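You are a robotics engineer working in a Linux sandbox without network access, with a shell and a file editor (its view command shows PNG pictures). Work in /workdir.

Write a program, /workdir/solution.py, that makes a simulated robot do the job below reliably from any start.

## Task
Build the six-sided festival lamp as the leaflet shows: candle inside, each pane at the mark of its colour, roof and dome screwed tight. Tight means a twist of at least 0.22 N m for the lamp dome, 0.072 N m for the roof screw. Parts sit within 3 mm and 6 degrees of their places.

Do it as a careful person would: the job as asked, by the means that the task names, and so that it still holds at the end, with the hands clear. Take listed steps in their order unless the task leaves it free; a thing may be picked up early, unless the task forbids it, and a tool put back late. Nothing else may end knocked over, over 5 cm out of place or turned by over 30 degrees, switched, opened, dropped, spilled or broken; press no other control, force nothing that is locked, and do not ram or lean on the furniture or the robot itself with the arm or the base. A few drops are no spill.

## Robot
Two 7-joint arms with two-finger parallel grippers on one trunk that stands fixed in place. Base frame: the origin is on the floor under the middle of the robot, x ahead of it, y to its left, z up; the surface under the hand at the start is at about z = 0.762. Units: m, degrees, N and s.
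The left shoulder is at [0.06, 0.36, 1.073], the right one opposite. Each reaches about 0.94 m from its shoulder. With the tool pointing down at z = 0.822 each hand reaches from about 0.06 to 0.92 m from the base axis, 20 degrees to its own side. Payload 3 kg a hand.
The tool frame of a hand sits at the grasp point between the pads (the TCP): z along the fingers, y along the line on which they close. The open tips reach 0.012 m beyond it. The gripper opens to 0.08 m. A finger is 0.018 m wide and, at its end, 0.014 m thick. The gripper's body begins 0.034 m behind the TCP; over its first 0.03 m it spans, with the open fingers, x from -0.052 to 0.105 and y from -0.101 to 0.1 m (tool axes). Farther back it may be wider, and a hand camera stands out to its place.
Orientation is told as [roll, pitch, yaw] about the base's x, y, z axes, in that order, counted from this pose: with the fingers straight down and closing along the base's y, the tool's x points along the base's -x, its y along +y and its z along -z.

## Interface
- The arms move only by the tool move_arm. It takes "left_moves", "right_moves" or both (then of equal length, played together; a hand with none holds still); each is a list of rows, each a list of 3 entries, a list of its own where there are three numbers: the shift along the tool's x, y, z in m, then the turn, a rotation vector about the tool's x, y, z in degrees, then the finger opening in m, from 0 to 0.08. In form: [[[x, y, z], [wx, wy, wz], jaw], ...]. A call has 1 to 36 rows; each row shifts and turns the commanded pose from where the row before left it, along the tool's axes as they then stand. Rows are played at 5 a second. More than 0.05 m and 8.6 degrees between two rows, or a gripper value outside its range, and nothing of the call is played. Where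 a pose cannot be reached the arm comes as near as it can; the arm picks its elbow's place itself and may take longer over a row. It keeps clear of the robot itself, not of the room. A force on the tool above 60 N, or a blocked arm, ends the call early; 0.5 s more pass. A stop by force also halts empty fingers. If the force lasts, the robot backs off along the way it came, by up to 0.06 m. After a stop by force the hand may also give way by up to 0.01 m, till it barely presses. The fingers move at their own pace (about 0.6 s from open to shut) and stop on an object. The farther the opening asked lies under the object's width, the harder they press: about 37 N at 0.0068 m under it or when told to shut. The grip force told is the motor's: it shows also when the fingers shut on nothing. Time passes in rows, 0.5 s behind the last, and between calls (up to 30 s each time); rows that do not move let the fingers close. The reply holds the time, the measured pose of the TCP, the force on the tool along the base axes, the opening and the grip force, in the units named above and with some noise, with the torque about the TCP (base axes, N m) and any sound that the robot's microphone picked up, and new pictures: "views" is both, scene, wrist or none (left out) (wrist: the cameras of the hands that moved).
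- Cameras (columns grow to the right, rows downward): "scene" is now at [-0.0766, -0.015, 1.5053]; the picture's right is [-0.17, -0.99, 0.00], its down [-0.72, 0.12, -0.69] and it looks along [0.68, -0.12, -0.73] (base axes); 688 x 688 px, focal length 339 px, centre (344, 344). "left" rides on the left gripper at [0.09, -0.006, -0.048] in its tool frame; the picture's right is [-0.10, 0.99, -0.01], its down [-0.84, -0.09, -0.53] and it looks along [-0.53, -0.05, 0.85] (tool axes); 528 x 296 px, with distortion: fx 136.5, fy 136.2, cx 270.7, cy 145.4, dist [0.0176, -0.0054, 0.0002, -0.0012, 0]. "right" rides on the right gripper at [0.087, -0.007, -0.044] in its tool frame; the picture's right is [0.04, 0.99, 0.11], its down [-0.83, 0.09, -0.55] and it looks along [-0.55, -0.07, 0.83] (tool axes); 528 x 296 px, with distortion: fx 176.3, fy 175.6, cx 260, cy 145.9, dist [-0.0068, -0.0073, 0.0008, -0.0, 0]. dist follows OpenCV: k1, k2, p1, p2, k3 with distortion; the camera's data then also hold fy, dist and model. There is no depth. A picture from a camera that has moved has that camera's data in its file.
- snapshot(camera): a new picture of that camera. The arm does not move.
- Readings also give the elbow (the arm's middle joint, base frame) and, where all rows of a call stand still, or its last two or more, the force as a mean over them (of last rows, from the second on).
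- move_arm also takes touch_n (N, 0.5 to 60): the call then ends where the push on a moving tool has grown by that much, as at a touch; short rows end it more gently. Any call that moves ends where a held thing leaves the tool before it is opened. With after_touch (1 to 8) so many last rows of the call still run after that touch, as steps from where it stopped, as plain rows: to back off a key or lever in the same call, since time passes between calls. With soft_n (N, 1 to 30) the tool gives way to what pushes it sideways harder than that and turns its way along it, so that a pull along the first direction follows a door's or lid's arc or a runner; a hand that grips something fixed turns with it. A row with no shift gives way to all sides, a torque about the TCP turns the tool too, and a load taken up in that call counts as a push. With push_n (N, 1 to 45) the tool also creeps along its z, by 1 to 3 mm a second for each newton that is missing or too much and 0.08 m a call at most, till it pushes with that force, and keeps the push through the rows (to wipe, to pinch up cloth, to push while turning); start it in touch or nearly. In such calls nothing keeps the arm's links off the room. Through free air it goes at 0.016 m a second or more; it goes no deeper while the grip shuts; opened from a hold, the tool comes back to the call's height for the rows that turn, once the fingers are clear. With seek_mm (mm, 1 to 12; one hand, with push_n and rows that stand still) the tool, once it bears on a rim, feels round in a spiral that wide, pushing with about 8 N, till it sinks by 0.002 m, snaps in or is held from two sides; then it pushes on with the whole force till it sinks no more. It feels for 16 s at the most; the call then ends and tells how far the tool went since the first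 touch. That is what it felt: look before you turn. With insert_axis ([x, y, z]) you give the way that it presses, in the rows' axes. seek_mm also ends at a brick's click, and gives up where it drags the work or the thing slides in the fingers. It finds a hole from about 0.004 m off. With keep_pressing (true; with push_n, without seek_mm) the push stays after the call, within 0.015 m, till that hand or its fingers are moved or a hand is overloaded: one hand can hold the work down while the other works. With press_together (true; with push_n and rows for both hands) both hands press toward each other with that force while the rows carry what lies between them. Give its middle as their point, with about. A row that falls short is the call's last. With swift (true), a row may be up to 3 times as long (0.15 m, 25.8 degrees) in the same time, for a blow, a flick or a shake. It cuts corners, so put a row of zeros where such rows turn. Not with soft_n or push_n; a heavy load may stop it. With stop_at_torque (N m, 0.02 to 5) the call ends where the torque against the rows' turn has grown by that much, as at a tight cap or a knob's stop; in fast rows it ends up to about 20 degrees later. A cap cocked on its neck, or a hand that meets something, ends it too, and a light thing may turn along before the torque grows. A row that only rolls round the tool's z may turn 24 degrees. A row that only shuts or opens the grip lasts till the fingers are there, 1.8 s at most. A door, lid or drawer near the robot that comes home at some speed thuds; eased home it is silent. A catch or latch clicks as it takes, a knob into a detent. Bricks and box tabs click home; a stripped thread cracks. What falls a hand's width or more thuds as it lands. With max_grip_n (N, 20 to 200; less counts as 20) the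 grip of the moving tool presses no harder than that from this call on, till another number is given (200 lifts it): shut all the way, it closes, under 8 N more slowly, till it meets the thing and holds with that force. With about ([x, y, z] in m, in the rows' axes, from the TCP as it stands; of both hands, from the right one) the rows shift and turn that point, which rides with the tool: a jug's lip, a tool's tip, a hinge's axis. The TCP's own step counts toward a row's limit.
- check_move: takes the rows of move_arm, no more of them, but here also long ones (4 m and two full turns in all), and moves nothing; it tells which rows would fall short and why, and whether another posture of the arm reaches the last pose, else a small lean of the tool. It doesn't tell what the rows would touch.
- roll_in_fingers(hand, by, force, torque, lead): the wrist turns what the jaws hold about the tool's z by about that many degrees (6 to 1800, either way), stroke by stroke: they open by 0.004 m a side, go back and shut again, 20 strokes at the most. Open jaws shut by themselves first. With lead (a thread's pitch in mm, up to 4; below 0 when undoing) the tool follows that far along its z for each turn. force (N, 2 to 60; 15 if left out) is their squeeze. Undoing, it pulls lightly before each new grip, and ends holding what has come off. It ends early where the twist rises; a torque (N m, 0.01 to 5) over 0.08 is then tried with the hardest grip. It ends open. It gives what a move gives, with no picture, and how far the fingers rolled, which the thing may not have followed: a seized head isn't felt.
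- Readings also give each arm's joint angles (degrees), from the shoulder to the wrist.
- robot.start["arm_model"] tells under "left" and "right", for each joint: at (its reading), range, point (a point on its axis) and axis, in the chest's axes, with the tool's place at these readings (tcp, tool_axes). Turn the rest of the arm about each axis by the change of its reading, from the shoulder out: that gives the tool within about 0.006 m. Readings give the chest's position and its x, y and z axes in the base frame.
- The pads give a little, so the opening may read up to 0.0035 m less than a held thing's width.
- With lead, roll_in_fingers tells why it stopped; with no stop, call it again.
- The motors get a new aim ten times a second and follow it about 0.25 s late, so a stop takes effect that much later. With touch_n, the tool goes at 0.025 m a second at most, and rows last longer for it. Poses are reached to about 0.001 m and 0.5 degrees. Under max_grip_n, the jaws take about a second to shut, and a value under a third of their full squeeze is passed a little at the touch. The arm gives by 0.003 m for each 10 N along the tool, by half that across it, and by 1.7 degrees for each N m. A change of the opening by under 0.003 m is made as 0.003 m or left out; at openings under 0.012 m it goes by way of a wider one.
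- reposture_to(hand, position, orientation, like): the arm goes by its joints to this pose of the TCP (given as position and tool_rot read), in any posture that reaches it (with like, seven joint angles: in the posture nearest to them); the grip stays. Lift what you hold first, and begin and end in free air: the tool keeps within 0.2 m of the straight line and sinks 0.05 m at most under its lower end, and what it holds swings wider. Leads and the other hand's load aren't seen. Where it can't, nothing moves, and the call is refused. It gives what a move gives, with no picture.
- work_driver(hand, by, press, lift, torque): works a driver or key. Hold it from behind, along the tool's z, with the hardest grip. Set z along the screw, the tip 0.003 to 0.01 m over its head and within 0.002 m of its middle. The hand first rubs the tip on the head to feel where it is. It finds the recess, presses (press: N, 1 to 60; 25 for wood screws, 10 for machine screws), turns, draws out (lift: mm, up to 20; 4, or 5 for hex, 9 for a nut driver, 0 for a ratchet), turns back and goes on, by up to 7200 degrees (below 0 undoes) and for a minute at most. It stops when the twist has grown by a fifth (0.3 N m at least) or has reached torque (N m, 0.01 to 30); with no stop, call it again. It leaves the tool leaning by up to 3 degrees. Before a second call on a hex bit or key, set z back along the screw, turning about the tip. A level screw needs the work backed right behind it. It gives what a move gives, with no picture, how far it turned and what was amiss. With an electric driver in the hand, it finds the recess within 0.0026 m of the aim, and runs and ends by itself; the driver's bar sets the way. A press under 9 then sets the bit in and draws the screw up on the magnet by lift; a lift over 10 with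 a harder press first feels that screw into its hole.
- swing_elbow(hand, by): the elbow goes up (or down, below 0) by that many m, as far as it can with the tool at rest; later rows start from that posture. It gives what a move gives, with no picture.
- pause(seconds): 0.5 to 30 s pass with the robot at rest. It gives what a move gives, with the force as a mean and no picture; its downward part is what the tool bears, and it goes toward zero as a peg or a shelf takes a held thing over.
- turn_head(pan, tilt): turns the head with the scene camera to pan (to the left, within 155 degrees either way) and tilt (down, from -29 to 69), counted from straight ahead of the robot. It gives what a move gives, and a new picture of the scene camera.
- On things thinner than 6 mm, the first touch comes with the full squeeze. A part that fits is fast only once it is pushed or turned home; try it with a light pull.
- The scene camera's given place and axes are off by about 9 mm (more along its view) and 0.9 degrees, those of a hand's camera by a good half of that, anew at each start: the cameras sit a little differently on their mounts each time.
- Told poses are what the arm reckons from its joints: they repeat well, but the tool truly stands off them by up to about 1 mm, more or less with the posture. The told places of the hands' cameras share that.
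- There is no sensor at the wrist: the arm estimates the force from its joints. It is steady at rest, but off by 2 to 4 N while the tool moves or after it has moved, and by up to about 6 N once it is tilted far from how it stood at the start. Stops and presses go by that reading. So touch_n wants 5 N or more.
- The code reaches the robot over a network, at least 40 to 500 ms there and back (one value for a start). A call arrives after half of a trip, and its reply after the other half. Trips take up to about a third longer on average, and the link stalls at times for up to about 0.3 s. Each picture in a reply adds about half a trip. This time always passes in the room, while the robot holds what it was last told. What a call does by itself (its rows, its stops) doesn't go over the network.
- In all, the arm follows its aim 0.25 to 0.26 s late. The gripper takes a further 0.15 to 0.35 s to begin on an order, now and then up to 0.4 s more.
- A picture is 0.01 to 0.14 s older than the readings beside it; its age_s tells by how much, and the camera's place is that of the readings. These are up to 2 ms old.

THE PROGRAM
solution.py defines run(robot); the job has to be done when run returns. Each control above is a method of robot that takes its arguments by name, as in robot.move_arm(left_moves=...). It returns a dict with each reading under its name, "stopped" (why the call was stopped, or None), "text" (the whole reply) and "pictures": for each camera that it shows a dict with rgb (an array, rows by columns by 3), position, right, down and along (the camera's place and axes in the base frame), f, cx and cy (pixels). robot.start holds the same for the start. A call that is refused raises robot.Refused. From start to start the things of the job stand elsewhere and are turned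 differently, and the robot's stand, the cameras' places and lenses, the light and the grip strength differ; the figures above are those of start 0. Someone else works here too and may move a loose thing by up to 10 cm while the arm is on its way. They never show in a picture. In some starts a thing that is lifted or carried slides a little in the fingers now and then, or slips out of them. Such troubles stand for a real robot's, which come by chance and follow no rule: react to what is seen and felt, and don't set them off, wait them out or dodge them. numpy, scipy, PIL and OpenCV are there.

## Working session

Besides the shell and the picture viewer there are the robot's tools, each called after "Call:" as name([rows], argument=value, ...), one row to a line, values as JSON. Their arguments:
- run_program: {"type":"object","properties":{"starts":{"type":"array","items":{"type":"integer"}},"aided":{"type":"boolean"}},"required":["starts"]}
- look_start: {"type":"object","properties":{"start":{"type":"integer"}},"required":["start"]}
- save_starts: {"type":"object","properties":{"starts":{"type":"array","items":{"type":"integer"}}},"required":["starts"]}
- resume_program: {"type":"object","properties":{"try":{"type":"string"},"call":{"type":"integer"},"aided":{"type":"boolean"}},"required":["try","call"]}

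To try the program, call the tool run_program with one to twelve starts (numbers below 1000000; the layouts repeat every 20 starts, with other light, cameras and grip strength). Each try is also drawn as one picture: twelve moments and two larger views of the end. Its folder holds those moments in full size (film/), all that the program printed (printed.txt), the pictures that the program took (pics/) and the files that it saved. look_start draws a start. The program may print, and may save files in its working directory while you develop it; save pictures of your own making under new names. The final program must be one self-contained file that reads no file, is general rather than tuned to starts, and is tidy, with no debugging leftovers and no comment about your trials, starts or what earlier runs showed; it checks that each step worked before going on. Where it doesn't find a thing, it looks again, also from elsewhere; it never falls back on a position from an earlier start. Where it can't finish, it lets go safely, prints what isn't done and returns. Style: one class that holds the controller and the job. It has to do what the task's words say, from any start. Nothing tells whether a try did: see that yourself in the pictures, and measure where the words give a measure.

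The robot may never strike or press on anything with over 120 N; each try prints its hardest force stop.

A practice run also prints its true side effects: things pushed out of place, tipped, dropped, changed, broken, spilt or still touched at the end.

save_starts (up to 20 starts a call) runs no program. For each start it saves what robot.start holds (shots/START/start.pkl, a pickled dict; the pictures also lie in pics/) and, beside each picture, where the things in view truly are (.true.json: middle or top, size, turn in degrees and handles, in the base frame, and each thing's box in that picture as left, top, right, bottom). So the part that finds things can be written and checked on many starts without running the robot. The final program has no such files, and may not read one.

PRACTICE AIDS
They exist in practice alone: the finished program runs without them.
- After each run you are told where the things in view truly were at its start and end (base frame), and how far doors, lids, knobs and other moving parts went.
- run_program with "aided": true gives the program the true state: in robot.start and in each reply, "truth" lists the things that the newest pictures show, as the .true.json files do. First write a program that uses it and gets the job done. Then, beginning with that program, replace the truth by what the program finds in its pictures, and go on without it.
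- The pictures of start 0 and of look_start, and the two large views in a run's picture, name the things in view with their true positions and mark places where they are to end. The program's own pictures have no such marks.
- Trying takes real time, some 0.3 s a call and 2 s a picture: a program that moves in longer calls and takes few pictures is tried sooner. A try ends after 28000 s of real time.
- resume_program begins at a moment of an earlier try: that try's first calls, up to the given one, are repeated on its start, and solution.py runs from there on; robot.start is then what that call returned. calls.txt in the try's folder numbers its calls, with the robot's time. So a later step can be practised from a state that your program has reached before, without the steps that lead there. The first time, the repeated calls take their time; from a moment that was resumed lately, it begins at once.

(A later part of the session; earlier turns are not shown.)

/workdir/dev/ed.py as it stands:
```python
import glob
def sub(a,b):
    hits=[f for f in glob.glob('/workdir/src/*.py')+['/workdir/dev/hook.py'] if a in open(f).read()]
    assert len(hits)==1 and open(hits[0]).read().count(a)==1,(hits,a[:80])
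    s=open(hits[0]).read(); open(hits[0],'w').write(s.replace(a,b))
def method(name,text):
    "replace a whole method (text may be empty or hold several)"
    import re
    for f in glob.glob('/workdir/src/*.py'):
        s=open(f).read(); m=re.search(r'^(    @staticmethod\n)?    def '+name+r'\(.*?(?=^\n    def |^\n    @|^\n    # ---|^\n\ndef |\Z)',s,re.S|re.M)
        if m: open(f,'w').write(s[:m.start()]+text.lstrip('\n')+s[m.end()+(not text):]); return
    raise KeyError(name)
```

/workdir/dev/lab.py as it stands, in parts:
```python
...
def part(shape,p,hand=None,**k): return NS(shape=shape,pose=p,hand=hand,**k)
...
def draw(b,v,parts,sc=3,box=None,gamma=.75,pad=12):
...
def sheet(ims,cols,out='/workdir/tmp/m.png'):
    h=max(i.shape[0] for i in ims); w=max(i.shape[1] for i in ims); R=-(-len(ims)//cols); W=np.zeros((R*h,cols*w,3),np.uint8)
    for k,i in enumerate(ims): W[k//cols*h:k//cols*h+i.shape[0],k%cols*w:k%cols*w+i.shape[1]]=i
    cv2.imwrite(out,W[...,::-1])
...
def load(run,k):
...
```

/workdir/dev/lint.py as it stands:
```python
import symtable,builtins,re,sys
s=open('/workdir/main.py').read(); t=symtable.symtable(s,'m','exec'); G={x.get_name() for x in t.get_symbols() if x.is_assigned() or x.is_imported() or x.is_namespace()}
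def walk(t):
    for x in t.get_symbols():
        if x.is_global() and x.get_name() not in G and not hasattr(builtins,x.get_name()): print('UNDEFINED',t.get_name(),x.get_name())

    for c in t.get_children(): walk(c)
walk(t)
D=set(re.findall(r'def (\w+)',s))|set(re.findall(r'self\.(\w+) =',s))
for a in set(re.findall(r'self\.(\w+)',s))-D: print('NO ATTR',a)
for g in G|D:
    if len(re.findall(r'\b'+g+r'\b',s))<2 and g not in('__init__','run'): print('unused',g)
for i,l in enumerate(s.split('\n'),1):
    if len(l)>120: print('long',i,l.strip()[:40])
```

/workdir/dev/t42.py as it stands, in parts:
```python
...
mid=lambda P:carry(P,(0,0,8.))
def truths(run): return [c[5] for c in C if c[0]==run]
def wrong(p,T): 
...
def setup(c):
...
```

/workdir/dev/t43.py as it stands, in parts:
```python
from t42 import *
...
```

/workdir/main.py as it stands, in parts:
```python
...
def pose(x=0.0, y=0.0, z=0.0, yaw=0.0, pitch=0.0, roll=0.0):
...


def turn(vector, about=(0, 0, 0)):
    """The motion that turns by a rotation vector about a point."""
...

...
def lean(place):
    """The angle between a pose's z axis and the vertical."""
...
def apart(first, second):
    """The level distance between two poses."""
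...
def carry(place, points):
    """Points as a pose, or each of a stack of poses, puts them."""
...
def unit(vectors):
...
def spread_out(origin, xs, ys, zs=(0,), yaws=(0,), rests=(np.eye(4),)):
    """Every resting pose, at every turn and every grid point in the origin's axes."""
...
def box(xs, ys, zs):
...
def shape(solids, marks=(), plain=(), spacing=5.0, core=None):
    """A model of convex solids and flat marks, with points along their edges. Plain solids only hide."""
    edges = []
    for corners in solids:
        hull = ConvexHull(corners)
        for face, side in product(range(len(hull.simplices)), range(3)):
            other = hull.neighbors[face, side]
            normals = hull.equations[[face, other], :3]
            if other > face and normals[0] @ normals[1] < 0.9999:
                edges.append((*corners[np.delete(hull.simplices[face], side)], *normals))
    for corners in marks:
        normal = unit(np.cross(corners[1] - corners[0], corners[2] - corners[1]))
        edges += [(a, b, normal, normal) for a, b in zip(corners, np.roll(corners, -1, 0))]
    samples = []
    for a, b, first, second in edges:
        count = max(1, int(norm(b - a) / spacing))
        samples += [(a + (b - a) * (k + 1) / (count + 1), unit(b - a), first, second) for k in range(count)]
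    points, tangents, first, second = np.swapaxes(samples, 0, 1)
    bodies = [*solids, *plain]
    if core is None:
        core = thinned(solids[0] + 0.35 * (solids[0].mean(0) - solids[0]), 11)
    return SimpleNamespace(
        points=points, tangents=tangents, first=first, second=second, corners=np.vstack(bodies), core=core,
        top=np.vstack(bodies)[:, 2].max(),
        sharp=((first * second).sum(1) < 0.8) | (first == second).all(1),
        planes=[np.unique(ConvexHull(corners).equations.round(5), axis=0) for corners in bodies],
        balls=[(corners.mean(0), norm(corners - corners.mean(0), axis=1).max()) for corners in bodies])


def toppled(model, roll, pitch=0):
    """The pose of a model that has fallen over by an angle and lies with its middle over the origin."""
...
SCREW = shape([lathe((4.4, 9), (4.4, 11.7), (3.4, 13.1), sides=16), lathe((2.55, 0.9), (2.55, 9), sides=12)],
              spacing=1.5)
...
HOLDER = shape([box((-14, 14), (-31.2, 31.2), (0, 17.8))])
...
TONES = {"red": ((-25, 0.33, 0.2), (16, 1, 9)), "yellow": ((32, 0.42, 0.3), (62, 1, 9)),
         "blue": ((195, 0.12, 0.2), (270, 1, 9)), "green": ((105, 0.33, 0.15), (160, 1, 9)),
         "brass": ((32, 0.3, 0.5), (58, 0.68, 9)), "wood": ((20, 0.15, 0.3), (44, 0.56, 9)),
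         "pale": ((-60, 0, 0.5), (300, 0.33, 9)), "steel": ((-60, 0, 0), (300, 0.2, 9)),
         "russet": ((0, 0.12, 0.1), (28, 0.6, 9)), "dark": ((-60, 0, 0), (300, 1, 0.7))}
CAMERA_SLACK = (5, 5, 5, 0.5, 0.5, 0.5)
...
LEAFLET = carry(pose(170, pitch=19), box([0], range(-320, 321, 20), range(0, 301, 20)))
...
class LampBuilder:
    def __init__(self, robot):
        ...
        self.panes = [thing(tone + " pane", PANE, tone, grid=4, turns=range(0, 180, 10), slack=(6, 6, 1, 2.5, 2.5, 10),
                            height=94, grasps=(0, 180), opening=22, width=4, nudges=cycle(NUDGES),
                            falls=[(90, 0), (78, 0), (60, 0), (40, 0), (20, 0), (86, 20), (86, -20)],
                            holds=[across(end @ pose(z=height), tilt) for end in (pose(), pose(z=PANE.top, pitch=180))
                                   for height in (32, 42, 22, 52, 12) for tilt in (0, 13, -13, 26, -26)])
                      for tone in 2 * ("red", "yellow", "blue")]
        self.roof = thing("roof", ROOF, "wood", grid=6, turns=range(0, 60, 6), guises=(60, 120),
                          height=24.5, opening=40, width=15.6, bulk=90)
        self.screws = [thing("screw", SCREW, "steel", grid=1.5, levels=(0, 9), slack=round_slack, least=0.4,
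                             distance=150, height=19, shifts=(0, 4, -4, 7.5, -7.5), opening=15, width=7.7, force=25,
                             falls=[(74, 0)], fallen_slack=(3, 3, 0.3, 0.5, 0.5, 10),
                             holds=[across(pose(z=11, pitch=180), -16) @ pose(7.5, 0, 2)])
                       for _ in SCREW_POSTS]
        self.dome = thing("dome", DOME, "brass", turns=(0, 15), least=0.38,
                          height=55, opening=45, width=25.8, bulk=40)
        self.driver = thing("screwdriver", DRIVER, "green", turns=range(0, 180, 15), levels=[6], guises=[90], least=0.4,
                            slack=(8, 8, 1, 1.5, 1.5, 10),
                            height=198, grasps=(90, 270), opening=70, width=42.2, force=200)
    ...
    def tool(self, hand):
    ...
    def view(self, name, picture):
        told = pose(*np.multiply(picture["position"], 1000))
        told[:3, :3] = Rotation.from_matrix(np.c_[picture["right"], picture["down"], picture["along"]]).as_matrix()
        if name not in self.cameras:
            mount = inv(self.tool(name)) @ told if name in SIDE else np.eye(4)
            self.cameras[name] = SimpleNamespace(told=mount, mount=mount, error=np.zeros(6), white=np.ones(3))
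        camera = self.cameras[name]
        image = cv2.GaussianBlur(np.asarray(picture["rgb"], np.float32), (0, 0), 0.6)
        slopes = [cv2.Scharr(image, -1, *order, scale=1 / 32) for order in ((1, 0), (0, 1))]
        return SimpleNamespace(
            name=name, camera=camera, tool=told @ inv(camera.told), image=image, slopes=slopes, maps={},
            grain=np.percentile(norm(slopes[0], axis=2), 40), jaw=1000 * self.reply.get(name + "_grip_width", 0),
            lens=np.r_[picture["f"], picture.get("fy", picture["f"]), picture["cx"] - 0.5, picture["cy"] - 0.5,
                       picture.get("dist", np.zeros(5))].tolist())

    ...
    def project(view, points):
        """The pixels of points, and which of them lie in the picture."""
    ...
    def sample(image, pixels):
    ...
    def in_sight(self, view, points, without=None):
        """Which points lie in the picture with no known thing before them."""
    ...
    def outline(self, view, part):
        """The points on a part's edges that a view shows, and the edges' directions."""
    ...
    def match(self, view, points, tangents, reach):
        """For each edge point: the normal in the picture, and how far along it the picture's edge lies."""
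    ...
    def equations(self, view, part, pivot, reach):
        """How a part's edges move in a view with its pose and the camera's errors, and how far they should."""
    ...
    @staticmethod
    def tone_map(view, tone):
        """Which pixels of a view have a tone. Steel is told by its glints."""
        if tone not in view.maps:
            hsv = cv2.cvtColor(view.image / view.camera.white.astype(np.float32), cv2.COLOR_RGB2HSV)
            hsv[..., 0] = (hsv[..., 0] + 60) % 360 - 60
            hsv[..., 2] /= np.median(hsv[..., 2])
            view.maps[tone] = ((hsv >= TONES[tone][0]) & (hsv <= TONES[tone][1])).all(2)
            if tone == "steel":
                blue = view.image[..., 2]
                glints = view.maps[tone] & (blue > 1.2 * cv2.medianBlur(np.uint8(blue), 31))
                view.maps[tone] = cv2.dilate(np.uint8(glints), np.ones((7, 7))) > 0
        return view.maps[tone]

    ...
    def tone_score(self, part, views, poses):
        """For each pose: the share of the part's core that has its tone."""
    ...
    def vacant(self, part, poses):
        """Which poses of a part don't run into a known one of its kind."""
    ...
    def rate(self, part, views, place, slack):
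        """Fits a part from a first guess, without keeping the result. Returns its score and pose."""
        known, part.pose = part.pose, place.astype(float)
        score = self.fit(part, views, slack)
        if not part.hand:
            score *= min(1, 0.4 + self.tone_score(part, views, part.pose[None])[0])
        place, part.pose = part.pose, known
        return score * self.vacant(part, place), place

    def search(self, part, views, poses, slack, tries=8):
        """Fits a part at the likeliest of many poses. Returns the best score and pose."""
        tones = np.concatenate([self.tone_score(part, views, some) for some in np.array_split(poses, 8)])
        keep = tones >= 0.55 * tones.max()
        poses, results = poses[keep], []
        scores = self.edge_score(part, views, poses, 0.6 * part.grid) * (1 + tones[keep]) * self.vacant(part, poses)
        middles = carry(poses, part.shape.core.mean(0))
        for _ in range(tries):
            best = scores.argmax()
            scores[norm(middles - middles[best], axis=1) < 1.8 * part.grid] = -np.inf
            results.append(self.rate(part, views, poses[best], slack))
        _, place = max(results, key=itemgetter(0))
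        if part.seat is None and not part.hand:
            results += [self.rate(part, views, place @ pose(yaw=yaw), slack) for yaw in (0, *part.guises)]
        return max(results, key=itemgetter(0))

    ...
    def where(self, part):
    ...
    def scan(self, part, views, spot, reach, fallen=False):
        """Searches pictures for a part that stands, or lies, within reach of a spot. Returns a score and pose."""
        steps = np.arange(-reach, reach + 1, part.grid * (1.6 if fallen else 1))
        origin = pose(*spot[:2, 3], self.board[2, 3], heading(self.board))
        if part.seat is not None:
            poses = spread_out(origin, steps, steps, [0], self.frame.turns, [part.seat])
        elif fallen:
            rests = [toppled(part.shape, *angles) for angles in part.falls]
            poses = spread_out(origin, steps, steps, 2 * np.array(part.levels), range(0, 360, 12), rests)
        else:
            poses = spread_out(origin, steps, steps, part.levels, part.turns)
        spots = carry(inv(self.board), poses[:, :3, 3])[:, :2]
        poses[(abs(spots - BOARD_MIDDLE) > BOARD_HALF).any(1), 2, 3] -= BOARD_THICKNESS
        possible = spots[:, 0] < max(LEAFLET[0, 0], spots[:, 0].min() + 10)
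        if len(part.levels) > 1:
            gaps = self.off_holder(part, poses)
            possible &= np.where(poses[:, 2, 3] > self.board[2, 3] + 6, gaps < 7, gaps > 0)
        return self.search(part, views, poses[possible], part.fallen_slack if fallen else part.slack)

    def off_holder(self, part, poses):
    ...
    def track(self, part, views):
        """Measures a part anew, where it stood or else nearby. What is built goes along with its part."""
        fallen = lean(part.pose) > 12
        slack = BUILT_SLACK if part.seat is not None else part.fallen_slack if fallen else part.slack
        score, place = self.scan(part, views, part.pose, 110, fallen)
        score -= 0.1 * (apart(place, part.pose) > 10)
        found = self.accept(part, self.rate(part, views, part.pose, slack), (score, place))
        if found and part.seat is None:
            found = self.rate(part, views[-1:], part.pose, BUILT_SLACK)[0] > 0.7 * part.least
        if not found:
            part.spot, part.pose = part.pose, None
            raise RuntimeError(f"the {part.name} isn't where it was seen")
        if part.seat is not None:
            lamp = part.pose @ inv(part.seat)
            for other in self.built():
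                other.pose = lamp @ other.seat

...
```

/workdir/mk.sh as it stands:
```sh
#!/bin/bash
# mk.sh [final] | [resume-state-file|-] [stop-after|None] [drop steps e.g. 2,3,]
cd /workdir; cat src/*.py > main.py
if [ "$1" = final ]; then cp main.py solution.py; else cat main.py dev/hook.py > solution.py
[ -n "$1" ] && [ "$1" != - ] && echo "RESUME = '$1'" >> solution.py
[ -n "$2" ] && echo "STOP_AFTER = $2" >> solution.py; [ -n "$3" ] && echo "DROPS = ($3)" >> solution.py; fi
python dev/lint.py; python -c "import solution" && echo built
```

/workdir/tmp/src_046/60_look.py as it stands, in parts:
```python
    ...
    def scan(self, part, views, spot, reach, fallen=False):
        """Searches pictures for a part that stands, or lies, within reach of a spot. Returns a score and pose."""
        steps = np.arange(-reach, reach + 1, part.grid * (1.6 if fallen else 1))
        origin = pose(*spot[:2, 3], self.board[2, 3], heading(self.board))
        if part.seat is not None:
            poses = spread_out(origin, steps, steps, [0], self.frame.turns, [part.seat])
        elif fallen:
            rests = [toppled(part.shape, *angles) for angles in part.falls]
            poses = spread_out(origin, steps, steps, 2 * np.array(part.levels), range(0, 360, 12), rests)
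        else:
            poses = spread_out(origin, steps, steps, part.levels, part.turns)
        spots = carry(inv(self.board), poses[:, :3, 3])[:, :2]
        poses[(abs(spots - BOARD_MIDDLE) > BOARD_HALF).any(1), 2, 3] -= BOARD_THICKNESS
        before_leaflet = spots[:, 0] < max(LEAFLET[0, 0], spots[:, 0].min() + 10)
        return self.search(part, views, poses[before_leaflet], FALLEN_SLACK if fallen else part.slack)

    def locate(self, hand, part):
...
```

View /workdir/tmp/m.png

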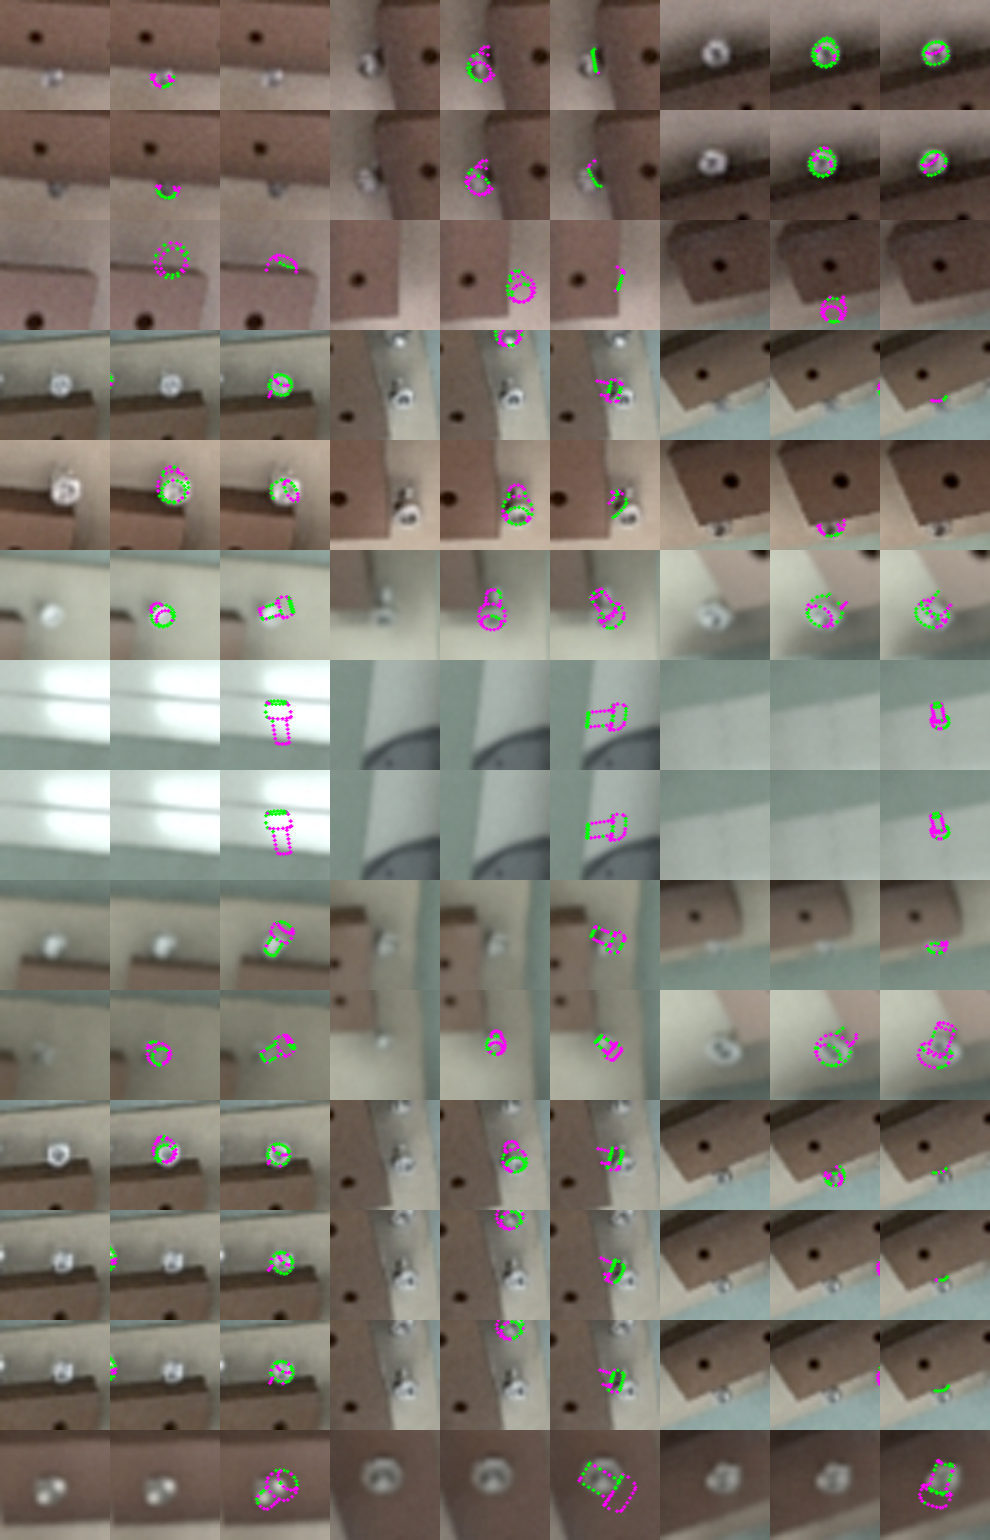

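```bash
cd /workdir/dev && cat > t44.py <<'E'
from t42 import *
def variants(b,s,V,p):
    s.pose=p; A=[]
    for v in V:
        X,T=b.outline(v,s)
        if not len(X): continue
        u,n,o,c=b.match(v,X,T,1.5); g=np.stack([b.sample(sl,u[:,None])[:,0] for sl in v.slopes],-1); t=n[:,::-1]*[1,-1]
        gn=(np.einsum('ncd,nd->nc',g,n)**2).sum(1)/v.grain**2; gt=(np.einsum('ncd,nd->nc',g,t)**2).sum(1)/v.grain**2
        ppm=v.lens[0]/norm((v.tool@v.camera.mount-p)[:3,3])
        m=np.zeros(v.image.shape[:2],np.uint8)
        for K in (SCREW.corners[:48],SCREW.corners[48:]): cv2.fillConvexPoly(m,cv2.convexHull(np.int32(b.project(v,carry(p,K))[0]*16)),255,cv2.LINE_AA,4)
        m=np.float32(m)/255; mb=cv2.GaussianBlur(m,(0,0),1.0); outer=b.sample(mb,u[:,None])[:,0,0]<.8
        E=np.sqrt((v.slopes[0]**2+v.slopes[1]**2).sum(2))/v.grain; c0=b.project(v,mid(p))[0]; yy,xx=np.indices(m.shape); W=np.hypot(xx-c0[0],yy-c0[1])<11*ppm+2
        e=E[W]; cc=[np.corrcoef(f,mb[W])[0,1] for f in (e,e**2/(e**2+np.mean(e**2)))]
        hp=norm(v.image-cv2.GaussianBlur(v.image,(0,0),1.5),axis=2)[W]; h=e**2+(hp/v.grain)**2; cc.append(np.corrcoef(h/(h+h.mean()),mb[W])[0,1])
        A.append((o,gn,gt,outer,cc))
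    o,gn,gt,outer=(np.concatenate([a[i] for a in A]) for i in range(4)); cc=np.mean([a[4] for a in A],0); soft=(gn-gt)/(gn+gt+6)
    return np.array([np.mean(abs(o)<.9),np.mean(abs(o[outer])<.9),np.mean(abs(o)<2),soft.mean(),soft[outer].mean(),*cc,cc[2]+np.mean(abs(o)<.9),cc[1]+np.mean(abs(o)<.9),cc[1]+soft.mean()])
def one(c):
    b,s,V=setup(c); m=mid(c[5]); out=[]
    for yaw in range(7,360,20):
        sc,p=b.rate(s,V,pose(.5,-.5)@turn((0,0,yaw),m)@c[5],(1.5,1.5,.3,.5,.5,10)); out.append((*wrong(p,[c[5]]),*variants(b,s,V,p)))
    return np.array(out)
if __name__=='__main__':
    L=[c for c in C if lean(c[5])>20]; R=Pool(2).map(one,L,1)
    for j,name in enumerate('now outer wide soft softouter cc ccsat cch cch+now ccsat+now ccsat+soft'.split()):
        print(f'{name:12}',[(k,f"{sum(r[r[:,2+j].argmax(),1]<25 for c,r in zip(L,R) if c[3]==k)}/{sum(c[3]==k for c in L)}") for k in('far','close','closest','hover')],np.percentile([r[r[:,1]<25,2+j].max() for r in R],[0,10,50]))
E
time python t44.py
```

```text
now          [('far', '6/10'), ('close', '6/10'), ('closest', '8/8'), ('hover', '11/18')] [0.28 0.32 0.41]
outer        [('far', '6/10'), ('close', '7/10'), ('closest', '8/8'), ('hover', '7/18')] [0.27 0.32 0.44]
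wide         [('far', '4/10'), ('close', '5/10'), ('closest', '7/8'), ('hover', '6/18')] [0.42 0.5  0.59]
soft         [('far', '4/10'), ('close', '7/10'), ('closest', '6/8'), ('hover', '9/18')] [0.03 0.16 0.28]
softouter    [('far', '5/10'), ('close', '7/10'), ('closest', '6/8'), ('hover', '9/18')] [0.02 0.22 0.32]
cc           [('far', '8/10'), ('close', '9/10'), ('closest', '6/8'), ('hover', '13/18')] [0.51 0.57 0.74]
ccsat        [('far', '8/10'), ('close', '8/10'), ('closest', '6/8'), ('hover', '14/18')] [0.5  0.56 0.79]
cch          [('far', '8/10'), ('close', '8/10'), ('closest', '6/8'), ('hover', '15/18')] [0.54 0.64 0.86]
cch+now      [('far', '8/10'), ('close', '10/10'), ('closest', '8/8'), ('hover', '16/18')] [0.84 1.06 1.24]
ccsat+now    [('far', '9/10'), ('close', '10/10'), ('closest', '8/8'), ('hover', '15/18')] [0.79 0.94 1.17]
ccsat+soft   [('far', '8/10'), ('close', '10/10'), ('closest', '7/8'), ('hover', '12/18')] [0.54 0.74 1.06]
real	0m28.152s
user	0m54.661s
sys	0m0.341s
```

```bash
cd /workdir/dev && cat > t45.py <<'E'
"candidate pool per case (true + false fits), for offline score design"
from t42 import *
def one(c):
    b,s,V=setup(c); P=c[5]; m=mid(P); pool=[]; rate=b.rate
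    def spy(*a):
        r=rate(*a); s.pose=r[1]; share=np.mean(np.r_[[0]*8,np.concatenate([abs(b.equations(v,s,0,1.5)[1])<.9 for v in V])]); s.pose=None
        pool.append((r[0],share,r[1])); return r
    b.rate=spy
    for f in (False,True): b.scan(s,V,pose(*m+(2.2,-1.7,0)),110,f)
    for yaw in range(7,360,20): spy(s,V,pose(m[0]+.5,m[1]-.5,b.board[2,3]+(18 if m[2]-b.board[2,3]>13 else 0),yaw)@toppled(SCREW,74),s.fallen_slack)
    return pool
if __name__=='__main__':
    A,_=pickle.load(open('/workdir/tmp/ev.pkl','rb')); A=[c for c in A if c[4]!=[305,307,309]]+[c for c in C if lean(c[5])<20 and c[3]=='hover'][::2]
    pickle.dump((A,Pool(2).map(one,A,1)),open('/workdir/tmp/pool.pkl','wb'))
E
time python t45.py
cat > t46.py <<'E'
from t42 import *
def maps(v):
    g=v.image.mean(2); bl=np.ascontiguousarray(v.image[...,2]); me=lambda im,k:np.sqrt(abs(cv2.cornerMinEigenVal(im,k)))
    return [np.sqrt((v.slopes[0]**2+v.slopes[1]**2).sum(2)),me(g,3),me(bl,3),me(bl,5),cv2.GaussianBlur(me(bl,3),(0,0),1)]
def feats(b,s,V,M_,p):
    out=[];wt=[]
    for v,Es in zip(V,M_):
        c0,ok=b.project(v,mid(p)); vis=b.in_sight(v,carry(p,SCREW.core),s).mean()
        if not ok: continue
        ppm=v.lens[0]/norm((v.tool@v.camera.mount-p)[:3,3]); m=np.zeros(v.image.shape[:2],np.uint8)
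        for K in (SCREW.corners[:48],SCREW.corners[48:]): cv2.fillConvexPoly(m,cv2.convexHull(np.int32(b.project(v,carry(p,K))[0]*16)),255,cv2.LINE_AA,4)
        mb=cv2.GaussianBlur(np.float32(m),(0,0),1.0); W=cv2.dilate(m,np.ones((13,13)))>0
        out.append([np.corrcoef(f,mb[W])[0,1] for E in Es for e in [E[W]] for f in (e,e**2/(e**2+np.mean(e**2)))]); wt.append(vis+1e-3)
    return np.average(out,0,wt) if out else np.zeros(10)
def one(a):
    c,pool=a; b,s,V=setup(c); M_=[maps(v) for v in V]
    inside=lambda p:((abs(carry(inv(b.holder.pose)@p,SCREW.corners))-HOLDER.corners.max(0)).max(1).min()<-2.5) and lean(p)>20
    return np.array([(*wrong(p,truths(c[0])),lean(p)>20,sc,share,*feats(b,s,V,M_,p)) for sc,share,p in pool if not inside(p)])
if __name__=='__main__':
    A,R=pickle.load(open('/workdir/tmp/pool.pkl','rb')); pickle.dump(Pool(2).map(one,list(zip(A,R)),1),open('/workdir/tmp/feat.pkl','wb'))
E
time python t46.py
cat > t47.py <<'E'
from t42 import *
A,_=pickle.load(open('/workdir/tmp/pool.pkl','rb')); F=pickle.load(open('/workdir/tmp/feat.pkl','rb'))
kind=['lying' if lean(c[5])>20 else 'free' if c[5][2,3]-pickle.load(open(f'/workdir/runs/{c[0]}/state{c[1]}.pkl','rb'))['board'][2,3]<4 else 'held' for c in A]
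def ev(name,f):
    ok={};T={};X=[]
    for k,r in zip(kind,F):
        s=np.nan_to_num(f(r)); good=(r[:,0]<3.5)&(r[:,1]<25); ok.setdefault(k,[]).append(good[s.argmax()]); T.setdefault(k,[]).append(s[good].max(initial=0)); X.append(s[r[:,0]>12].max(initial=0))
    print(f'{name:16}',*[f"{k} {sum(ok[k])}/{len(ok[k])} {np.percentile(T[k],[3,15,50])}" for k in ok],'false',np.percentile(X,[50,90,97]))
if __name__=='__main__':
    ev('now',lambda r:r[:,3])
    for j,n in enumerate(a+b for a in 'grad g3 b3 b5 b3s'.split() for b in ('','sat')):
        ev(n,lambda r:r[:,5+j]); ev(' +',lambda r:(r[:,5+j]+r[:,3])/2)
E
python t47.py
```

```text
now              lying 27/46 [0.3  0.33 0.41] free 36/41 [0.36 0.45 0.52] held 46/47 [0.45 0.57 0.66] false [0.21 0.38 0.41]
grad             lying 39/46 [0.54 0.63 0.76] free 29/41 [0.37 0.53 0.63] held 31/47 [0.28 0.35 0.53] false [0.1  0.4  0.53]
 +               lying 39/46 [0.42 0.5  0.56] free 39/41 [0.34 0.46 0.57] held 46/47 [0.42 0.49 0.57] false [0.15 0.32 0.44]
gradsat          lying 40/46 [0.5  0.64 0.78] free 30/41 [0.38 0.51 0.61] held 32/47 [0.32 0.38 0.55] false [0.12 0.43 0.52]
 +               lying 40/46 [0.39 0.48 0.58] free 39/41 [0.34 0.47 0.58] held 45/47 [0.44 0.52 0.58] false [0.17 0.34 0.44]
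g3               lying 38/46 [0.72 0.75 0.81] free 34/41 [0.54 0.63 0.79] held 26/47 [0.59 0.63 0.69] false [0.12 0.48 0.61]
 +               lying 41/46 [0.52 0.53 0.6 ] free 37/41 [0.44 0.53 0.66] held 45/47 [0.54 0.62 0.67] false [0.17 0.38 0.47]
g3sat            lying 40/46 [0.76 0.81 0.88] free 32/41 [0.56 0.69 0.8 ] held 23/47 [0.65 0.69 0.75] false [0.14 0.48 0.64]
 +               lying 43/46 [0.54 0.57 0.62] free 38/41 [0.46 0.55 0.68] held 45/47 [0.54 0.65 0.7 ] false [0.18 0.38 0.47]
b3               lying 37/46 [0.72 0.75 0.81] free 34/41 [0.53 0.64 0.81] held 25/47 [0.6  0.64 0.7 ] false [0.11 0.46 0.63]
 +               lying 41/46 [0.51 0.53 0.59] free 37/41 [0.44 0.54 0.66] held 46/47 [0.54 0.63 0.68] false [0.17 0.38 0.47]
b3sat            lying 39/46 [0.76 0.81 0.88] free 35/41 [0.56 0.68 0.82] held 23/47 [0.65 0.69 0.75] false [0.11 0.47 0.65]
 +               lying 43/46 [0.54 0.57 0.62] free 37/41 [0.46 0.56 0.68] held 45/47 [0.55 0.66 0.71] false [0.18 0.38 0.48]
b5               lying 35/46 [0.76 0.81 0.86] free 33/41 [0.5  0.67 0.83] held 17/47 [0.64 0.66 0.74] false [0.15 0.54 0.68]
 +               lying 40/46 [0.54 0.56 0.62] free 38/41 [0.43 0.55 0.68] held 45/47 [0.55 0.64 0.69] false [0.18 0.42 0.51]
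b5sat            lying 37/46 [0.77 0.81 0.87] free 33/41 [0.54 0.67 0.81] held 15/47 [0.64 0.67 0.75] false [0.15 0.52 0.69]
 +               lying 41/46 [0.54 0.57 0.62] free 37/41 [0.45 0.56 0.66] held 45/47 [0.55 0.65 0.7 ] false [0.19 0.42 0.5 ]
b3s              lying 36/46 [0.78 0.81 0.87] free 34/41 [0.58 0.71 0.86] held 23/47 [0.65 0.69 0.75] false [0.13 0.51 0.68]
 +               lying 40/46 [0.54 0.56 0.62] free 37/41 [0.46 0.58 0.69] held 45/47 [0.57 0.66 0.7 ] false [0.18 0.42 0.5 ]
b3ssat           lying 40/46 [0.79 0.84 0.91] free 36/41 [0.59 0.7  0.83] held 21/47 [0.68 0.7  0.78] false [0.13 0.51 0.69]
 +               lying 43/46 [0.55 0.58 0.63] free 37/41 [0.48 0.58 0.69] held 45/47 [0.56 0.67 0.72] false [0.2  0.42 0.5 ]
real	2m31.595s
user	4m51.884s
sys	0m7.255s

real	0m25.968s
user	0m50.349s
sys	0m0.532s
```

```bash
cd /workdir/dev && grep -h "search screw HELD" ../runs/043*/log.txt | awk '{print $5,$6}' | tr '\n' ' '; cat > e.py <<'E'
from ed import *
sub('''        possible = spots[:, 0] < max(LEAFLET[0, 0], spots[:, 0].min() + 10)
        if len(part.levels) > 1:
            gaps = self.off_holder(part, poses)
            possible &= np.where(poses[:, 2, 3] > self.board[2, 3] + 6, gaps < 7, gaps > 0)
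        return self.search(part, views, poses[possible], part.fallen_slack if fallen else part.slack)
''','''        before_leaflet = spots[:, 0] < max(LEAFLET[0, 0], spots[:, 0].min() + 10)
        return self.search(part, views, poses[before_leaflet], part.fallen_slack if fallen else part.slack)
''')
method('off_holder','')
method('vacant','''
    def sparkle_score(self, part, views):
        """How well a part's silhouette covers a patch that sparkles. Steel mirrors, so its outline is faint."""
        total = count = 0
        for view in views:
            shown = self.in_sight(view, carry(part.pose, part.shape.core), without=part).sum()
            if shown:
                cover = np.zeros(view.image.shape[:2], np.uint8)
                for corners in part.shape.bodies:
                    outline = cv2.convexHull(np.int32(16 * self.project(view, carry(part.pose, corners))[0]))
                    cv2.fillConvexPoly(cover, outline, 255, cv2.LINE_AA, shift=4)
                near = cv2.dilate(cover, np.ones((13, 13))) > 0
                sparkle = abs(cv2.cornerMinEigenVal(view.image.mean(2), 3)[near]) + 1e-6
                seen, meant = sparkle / (sparkle + sparkle.mean()), cv2.GaussianBlur(cover, (0, 0), 1)[near]
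                total += shown * unit(seen - seen.mean()) @ unit(meant - meant.mean())
                count += shown
        return total / (count + 1)

    def off_holder(self, part, poses):
        """For each pose: how far a part's axis keeps beside the screw holder. Over it, that is below zero."""
        ends = carry(inv(self.holder.pose) @ poses, box([0], [0], (0, part.shape.top)))
        return (abs(ends) - HOLDER.corners.max(0))[..., :2].max(-1).min(-1)

    def possible(self, part, poses):
        """Which poses of a part don't run into a known one of its kind. A screw is on the holder or clear of it."""
        taken = [carry(twin.pose, part.shape.core) for twin in self.parts
                 if twin.name == part.name and twin is not part and twin.pose is not None]
        gaps, _ = cKDTree(np.reshape(taken, (-1, 3))).query(carry(poses, part.shape.core))
        result = gaps.min(-1) > 2.5 * part.grid
        if part.shape is SCREW and not part.hand:
            beside = self.off_holder(part, poses)
            result &= np.where(poses[..., 2, 3] > self.board[2, 3] + 6, beside < 7, beside > -2)
        return result
''')
sub("corners=np.vstack(bodies), core=core,\n        top=np.vstack(bodies)[:, 2].max(),","core=core,\n        bodies=bodies, corners=np.vstack(bodies), top=np.vstack(bodies)[:, 2].max(),")
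sub('''part.pose[None])[0])
        place, part.pose = part.pose, known
        return score * self.vacant(part, place), place''','''part.pose[None])[0])
            if part.tone == "steel":
                score = (score + self.sparkle_score(part, views)) / 2
        place, part.pose = part.pose, known
        return score * self.possible(part, place), place''')
sub("* (1 + tones[keep]) * self.vacant(part, poses)","* (1 + tones[keep]) * self.possible(part, poses)")
sub('''            results += [self.rate(part, views, place @ pose(yaw=yaw), slack) for yaw in (0, *part.guises)]''',
'''            middle = carry(place, (0, 0, 0.6 * part.shape.top))
            results += [self.rate(part, views, turn((0, 0, yaw), middle) @ place, slack) for yaw in (0, *part.guises)]''')
sub('''levels=(0, 9), slack=round_slack, least=0.4,
                             distance=150, height=19,''','''levels=(0, 9), guises=range(24, 360, 24),
                             slack=round_slack, least=0.46, distance=150,
                             height=19,''')
E
python e.py; time python t42.py 3
```

```text
[0.57, 0.54] [0.32, 0.33] [0.62, 0.52] [0.41, 0.42] [0.5, 0.55] [0.42, 0.42] [0.59, 0.62] [0.39, 0.49] [0.51, 0.45] [0.44, 0.4] [0.55, 0.55] [0.46, 0.48] [0.54, 0.54] [0.43, 0.43] [0.52, 0.49] [0.34, 0.35] [0.55, 0.55] [0.49, 0.46] [0.49, 0.57] [0.57, 0.56] [0.56, 0.49] ('free', 'close') 76/52 69/53 75/43 70/45 70/55 23X/23x 67/49x 70/49 69/49 68/49 58/51 59/51 56y/48x 72/39x 73/52
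('free', 'far') 72/57 55/47 55/48 68/60 64/59 67/57 69/50 70/53 60/53 62/55 66/51 75/55 61/50 52/46 52/43 43y/46 44y/46 53y/48 53y/47 74/51x 63/57 64/53 63/53 64/53
('held', 'far') 69/49 57/50 76/56 69/56 74/55 77y/58 82/58 74/56 77/56 69/56 74/54 72/57 70/49 81/59 70/57 70/52 76/52 74/56 77/60 73/54 73/58 71/53 72/55
('lying', 'close') 67/53 64/51 53y/47 59/53 70/52 74/51 59/45 63/44 57/55 62/55
('lying', 'closest') 68/50 62/52 58y/42 62/51 64/50 72/47 57/40 59/41
('lying', 'far') 67/56 68/62 62/53 60/54 68/57 67/55 58/53 57/46 57/50 52y/54
('lying', 'hover') 68/57 61y/53 69/55 62/59 55y/50 62/52 58/52 9X/29x 64/61 66/62 64/55 66/56 56/48 59/50 62/49 61/46 62y/42 51X/46
time 2.944768651768013
real	2m47.529s
user	5m26.694s
sys	0m2.741s
```

```bash
cd /workdir/dev && cat > t48.py <<'E'
from t42 import *
A,_=pickle.load(open('/workdir/tmp/pool.pkl','rb'))
def one(c):
    b,s,V=setup(c); out=[]; m=mid(c[5]); st=np.arange(-110,111,2.4)
    G=spread_out(pose(m[0],m[1],c[5][2,3]),st,st,rests=[pose(*-c[5][:3,3])@c[5]])
    for k in (None,4,9,20,40):
        if k:
            for v in V: v.maps['steel']=cv2.cornerMinEigenVal(v.image.mean(2),3)>k*v.grain**2
        t=b.tone_score(s,V,np.array([c[5]]*2))[0]; T=b.tone_score(s,V,G); out.append((b.tone_score(s,V,c[5][None])[0],t/T.max(),(T>=t).sum(),(T>=.55*T.max()).sum()))
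    return out
R=np.array(Pool(2).map(one,A,1))
for j in range(5): print(*[np.percentile(R[:,j,i],q) for i,q in enumerate(([0,3,15,50],[0,3,15,50],[50,90,100],[50,90,100]))])
E
python t48.py
```

```text
[0.   0.57 0.67 0.92] [0.   0.53 0.77 1.  ] [  23.   128.1 8649. ] [171.5 361.6 740. ]
[0.   0.91 0.92 0.94] [0.   0.97 1.   1.  ] [  14.   43. 8649.] [188.  418.5 990. ]
[0.   0.86 0.91 0.92] [0.   0.94 0.97 1.  ] [   7.    22.7 8649. ] [ 79.  175.7 437. ]
[0.   0.66 0.83 0.92] [0.   0.81 0.91 1.  ] [   5.   15. 8649.] [ 44.5  83.  163. ]
[0.   0.51 0.71 0.88] [0.   0.73 0.85 0.95] [   4.    12.7 8649. ] [27.5 57.  82. ]
```

```bash
cd /workdir/dev && cat > e.py <<'E'
from ed import *
method('tone_map','''
    @staticmethod
    def tone_map(view, tone):
        """Which pixels of a view have a tone. Steel is told by its sparkle."""
        if tone == "steel":
            return view.sparkle > 9 * view.grain ** 2
        if tone not in view.maps:
            hsv = cv2.cvtColor(view.image / view.camera.white.astype(np.float32), cv2.COLOR_RGB2HSV)
            hsv[..., 0] = (hsv[..., 0] + 60) % 360 - 60
            hsv[..., 2] /= np.median(hsv[..., 2])
            view.maps[tone] = ((hsv >= TONES[tone][0]) & (hsv <= TONES[tone][1])).all(2)
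        return view.maps[tone]
''')
sub('''         "pale": ((-60, 0, 0.5), (300, 0.33, 9)), "steel": ((-60, 0, 0), (300, 0.2, 9)),
         "russet": ((0, 0.12, 0.1), (28, 0.6, 9)), "dark"''','''         "pale": ((-60, 0, 0.5), (300, 0.33, 9)), "russet": ((0, 0.12, 0.1), (28, 0.6, 9)),
         "dark"''')
sub("abs(cv2.cornerMinEigenVal(view.image.mean(2), 3)[near]) + 1e-6","view.sparkle[near]")
sub('''slopes=slopes, maps={},
''','''slopes=slopes, maps={},
            sparkle=abs(cv2.cornerMinEigenVal(image.mean(2), 3)) + 1e-6,
''')
E
python e.py; time python t42.py 3; python - <<'E'
from t42 import *
L=[c for c in C if lean(c[5])>20 and c[3]=='hover']; ims=[]
for c in (L[7],L[17],L[16]):
    b,s,V=setup(c); s.pose=c[5]; print(c[0],c[4]); ims+=[draw(b,v,[s],1,np.array([0,0,528,296])) for v in V]
sheet(ims,2)
E
```

```text
('free', 'close') 76/52 69/53 75/49 70/45 70/55 26X/29x 67/49x 70/49 69/49 68/49 58/51 59/50 56y/53 72/51 73/52
('free', 'far') 72/58 55/47 56/50 68/58 67/59 67/57 69/49 70/51 60/53 62/53 66/51 75/55 61/51 52/49 52X/49 55X/49 55X/47 53y/46 53y/48 74/58 63/54 64/53 61/53 61/54
('held', 'far') 69/55 57/50 76/56 69/56 74/55 77y/58 82/58 74/56 77/56 69/56 74/54 72/57 70/49 81/59 70/57 70/52 76/52 74/56 77/60 73/54 73/58 71/54 72/55
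('lying', 'close') 67/53 65/51 58y/47 59/53 70/52 74/51 59/45 63/44 57/55 62/55
('lying', 'closest') 68/50 62/52 58y/42 62/52 64/50 72/47 57/40 59/42
('lying', 'far') 67/56 68/62 62/53 60/54 68/57 67/55 58/53 57/46 57/50 55y/54
('lying', 'hover') 68/57 61y/53 62y/55 62/59 67y/50 62/44 58/52 62y/61 72/61 71/62 64/55 64y/56 56/48 59/50 54y/49 62/46 62y/42 52y/46
time 2.6246500103561967
046_start106 (217, 219)
045_start57 (346, 348)
045_start57 (329, 331)
real	2m31.212s
user	4m55.546s
sys	0m2.619s
```

View /workdir/tmp/m.png

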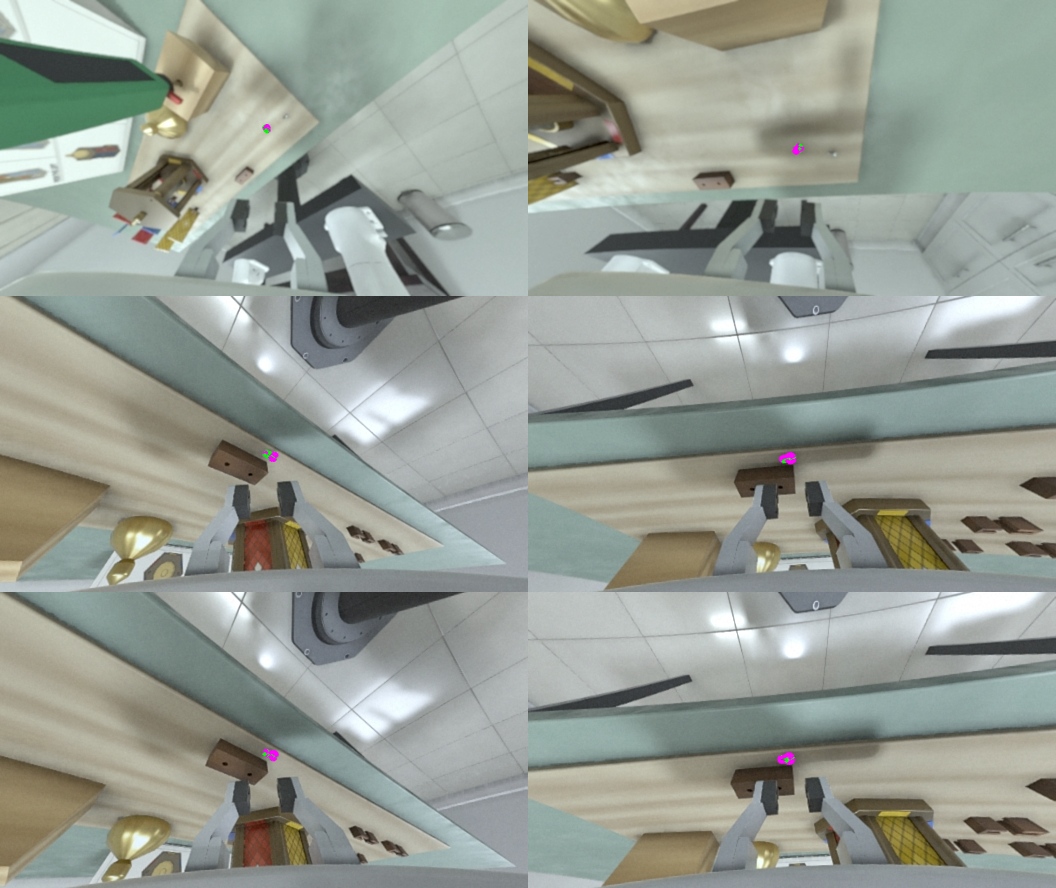

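```bash
cd /workdir/dev && python t43.py | cut -c1-150; cat > t48.py <<'E'
from t42 import *
A,_=pickle.load(open('/workdir/tmp/pool.pkl','rb'))
def one(c):
    b,s,V=setup(c); out=[]; H=[b.holder.pose@pose(0,y,9) for y in (14,-14)]; H=[h for h in H if all(apart(h,t)>8 for t in truths(c[0]))]
    for k in (0,1.03,1.06,1.1,1.2):
        M_={}
        for v in V:
            bl=v.image[...,2]; M_[id(v)]=(v.sparkle>9*v.grain**2)&(cv2.dilate(bl,np.ones((5,5)))>k*cv2.morphologyEx(bl,cv2.MORPH_OPEN,np.ones((21,21)))) if 0 else (v.sparkle>9*v.grain**2)&(cv2.dilate(bl/(1+cv2.medianBlur(np.uint8(bl),31).astype(np.float32)),np.ones((7,7)))>k)
        b.tone_map=lambda v,t:M_[id(v)]
        out.append((b.tone_score(s,V,c[5][None])[0],max([b.tone_score(s,V,h[None])[0] for h in H],default=np.nan) if lean(c[5])<20 else np.nan))
    return out
R=np.array(Pool(2).map(one,A,1))
for j in range(5): print(np.percentile(R[:,j,0],[1,3,15,50]),np.nanpercentile(R[:,j,1],[30,50,75,90]))
E
python t48.py
```

```text
043_start47 close [305, 307, 309] [[0.26, 18.21, 0.0], [0.29, 21.72, 73.98]] [-14.61  28.18  -0.4 ] [-29.3   17.42  -0.62]
046_start106 far [82, 84, 86] [[0.52, 33.54, 0.0], [0.49, 4.47, 74.0]] [-0.43 13.3   7.92] [-19.21  39.78  -0.52]
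046_start106 far [94, 96, 98] [[0.55, 33.32, 0.0], [0.49, 5.33, 74.02]] [-0.62 13.4   7.8 ] [-20.82 -18.88   0.28]
046_start106 far [94, 96, 98] [[0.55, 33.34, 0.0], [0.47, 4.26, 73.99]] [-0.6 13.4  7.8] [-19.21  39.78  -0.52]
046_start106 far [112, 114, 116] [[0.53, 2.54, 0.0], [0.46, 5.67, 73.99]] [-21.65  39.64  -1.19] [-20.82 -18.88   0.28]
046_start106 far [112, 114, 116] [[0.53, 2.53, 0.0], [0.48, 5.21, 73.99]] [-21.65  39.64  -1.2 ] [-19.21  39.78  -0.52]
046_start106 close [118, 120, 122] [[0.56, 4.33, 0.0], [0.53, 5.35, 73.98]] [-21.28  43.47  -1.39] [-19.21  39.78  -0.52]
034_start4 far [254, 256, 258] [[0.77, 2.88, 0.0], [0.58, 5.05, 74.04]] [-0.47 15.78  9.53] [-0.37 13.11  8.45]
[0.8  0.86 0.91 0.92] [0.8  0.86 0.91 0.94]
[0.68 0.79 0.89 0.92] [0.31 0.37 0.49 0.62]
[0.49 0.65 0.88 0.92] [0.17 0.23 0.36 0.54]
[0.46 0.65 0.86 0.92] [0.06 0.09 0.21 0.28]
[0.31 0.46 0.67 0.92] [0.   0.   0.   0.17]
```

```bash
cd /workdir/dev && cat > e.py <<'E'
from ed import *
method('tone_map','''
    @staticmethod
    def tone_map(view, tone):
        """Which pixels of a view have a tone. Steel is told by its bright sparkle."""
        if tone not in view.maps and tone == "steel":
            blue = view.image[..., 2]
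            bright = cv2.dilate(np.uint8(blue > 1.12 * cv2.medianBlur(np.uint8(blue), 31)), np.ones((7, 7)))
            view.maps[tone] = bright * view.sparkle > 9 * view.grain ** 2
        if tone not in view.maps:
            hsv = cv2.cvtColor(view.image / view.camera.white.astype(np.float32), cv2.COLOR_RGB2HSV)
            hsv[..., 0] = (hsv[..., 0] + 60) % 360 - 60
            hsv[..., 2] /= np.median(hsv[..., 2])
            view.maps[tone] = ((hsv >= TONES[tone][0]) & (hsv <= TONES[tone][1])).all(2)
        return view.maps[tone]
''')
sub('''            score *= min(1, 0.4 + self.tone_score(part, views, part.pose[None])[0])
            if part.tone == "steel":
                score = (score + self.sparkle_score(part, views)) / 2
''','''            if part.tone == "steel":
                score = (score + self.sparkle_score(part, views)) / 2
            score *= min(1, 0.4 + self.tone_score(part, views, part.pose[None])[0])
''')
sub('''        score -= 0.1 * (apart(place, part.pose) > 10)
''','''        score -= 0.1 * (apart(place, part.pose) > 2.5 * part.grid)
''')
E
python e.py; time python t42.py 6; cd ..; ./mk.sh /workdir/runs/043_start57/state11.pkl 12
```

```text
('free', 'close') 76/52 69/53 75/44 70/45 70/55 14X/18x 67/49x 70/49 69/49 68/49 58/50 59/50 56y/49 72/49 73/50
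('free', 'far') 72/57 55/48 56/48 68/58 64/58 67/57 69/53 70/53 60/52 61/53 66/51 75/55 61/51 52/48 52/44 48/48 48/46 53y/46 53y/47 74/58 63/54 64/55 63/53 64/54
('held', 'far') 69/52 76/56 74/55 82/58 77/56 74/54 70/49 70/57 76/52 77/60 73/58 72/55
('lying', 'close') 67/53 65/51 53/47 59/53 70/52 74/51 59/45 63/44 57/55 62/55
('lying', 'closest') 68/50 62/51 58y/42 62/51 64/50 72/47 57/40 59/42
('lying', 'far') 67/56 68/62 62/53 60/54 68/57 67/55 58/53 57/46 57/50 54y/54
('lying', 'hover') 68/57 61y/53 69/55 62/59 55y/50 62/52 57/51 62y/60 72/61 66/62 64/55 64y/56 56/47 59/50 54y/49 62/46 62y/47 52y/46
time 2.6178381270969036
built
real	2m15.484s
user	4m24.528s
sys	0m2.444s
```

```bash
cd /workdir && sed -i 's/least=0.46, distance=150/least=0.44, distance=150/' src/30_see.py && ./mk.sh /workdir/runs/043_start57/state11.pkl 12
```

```text
built
```

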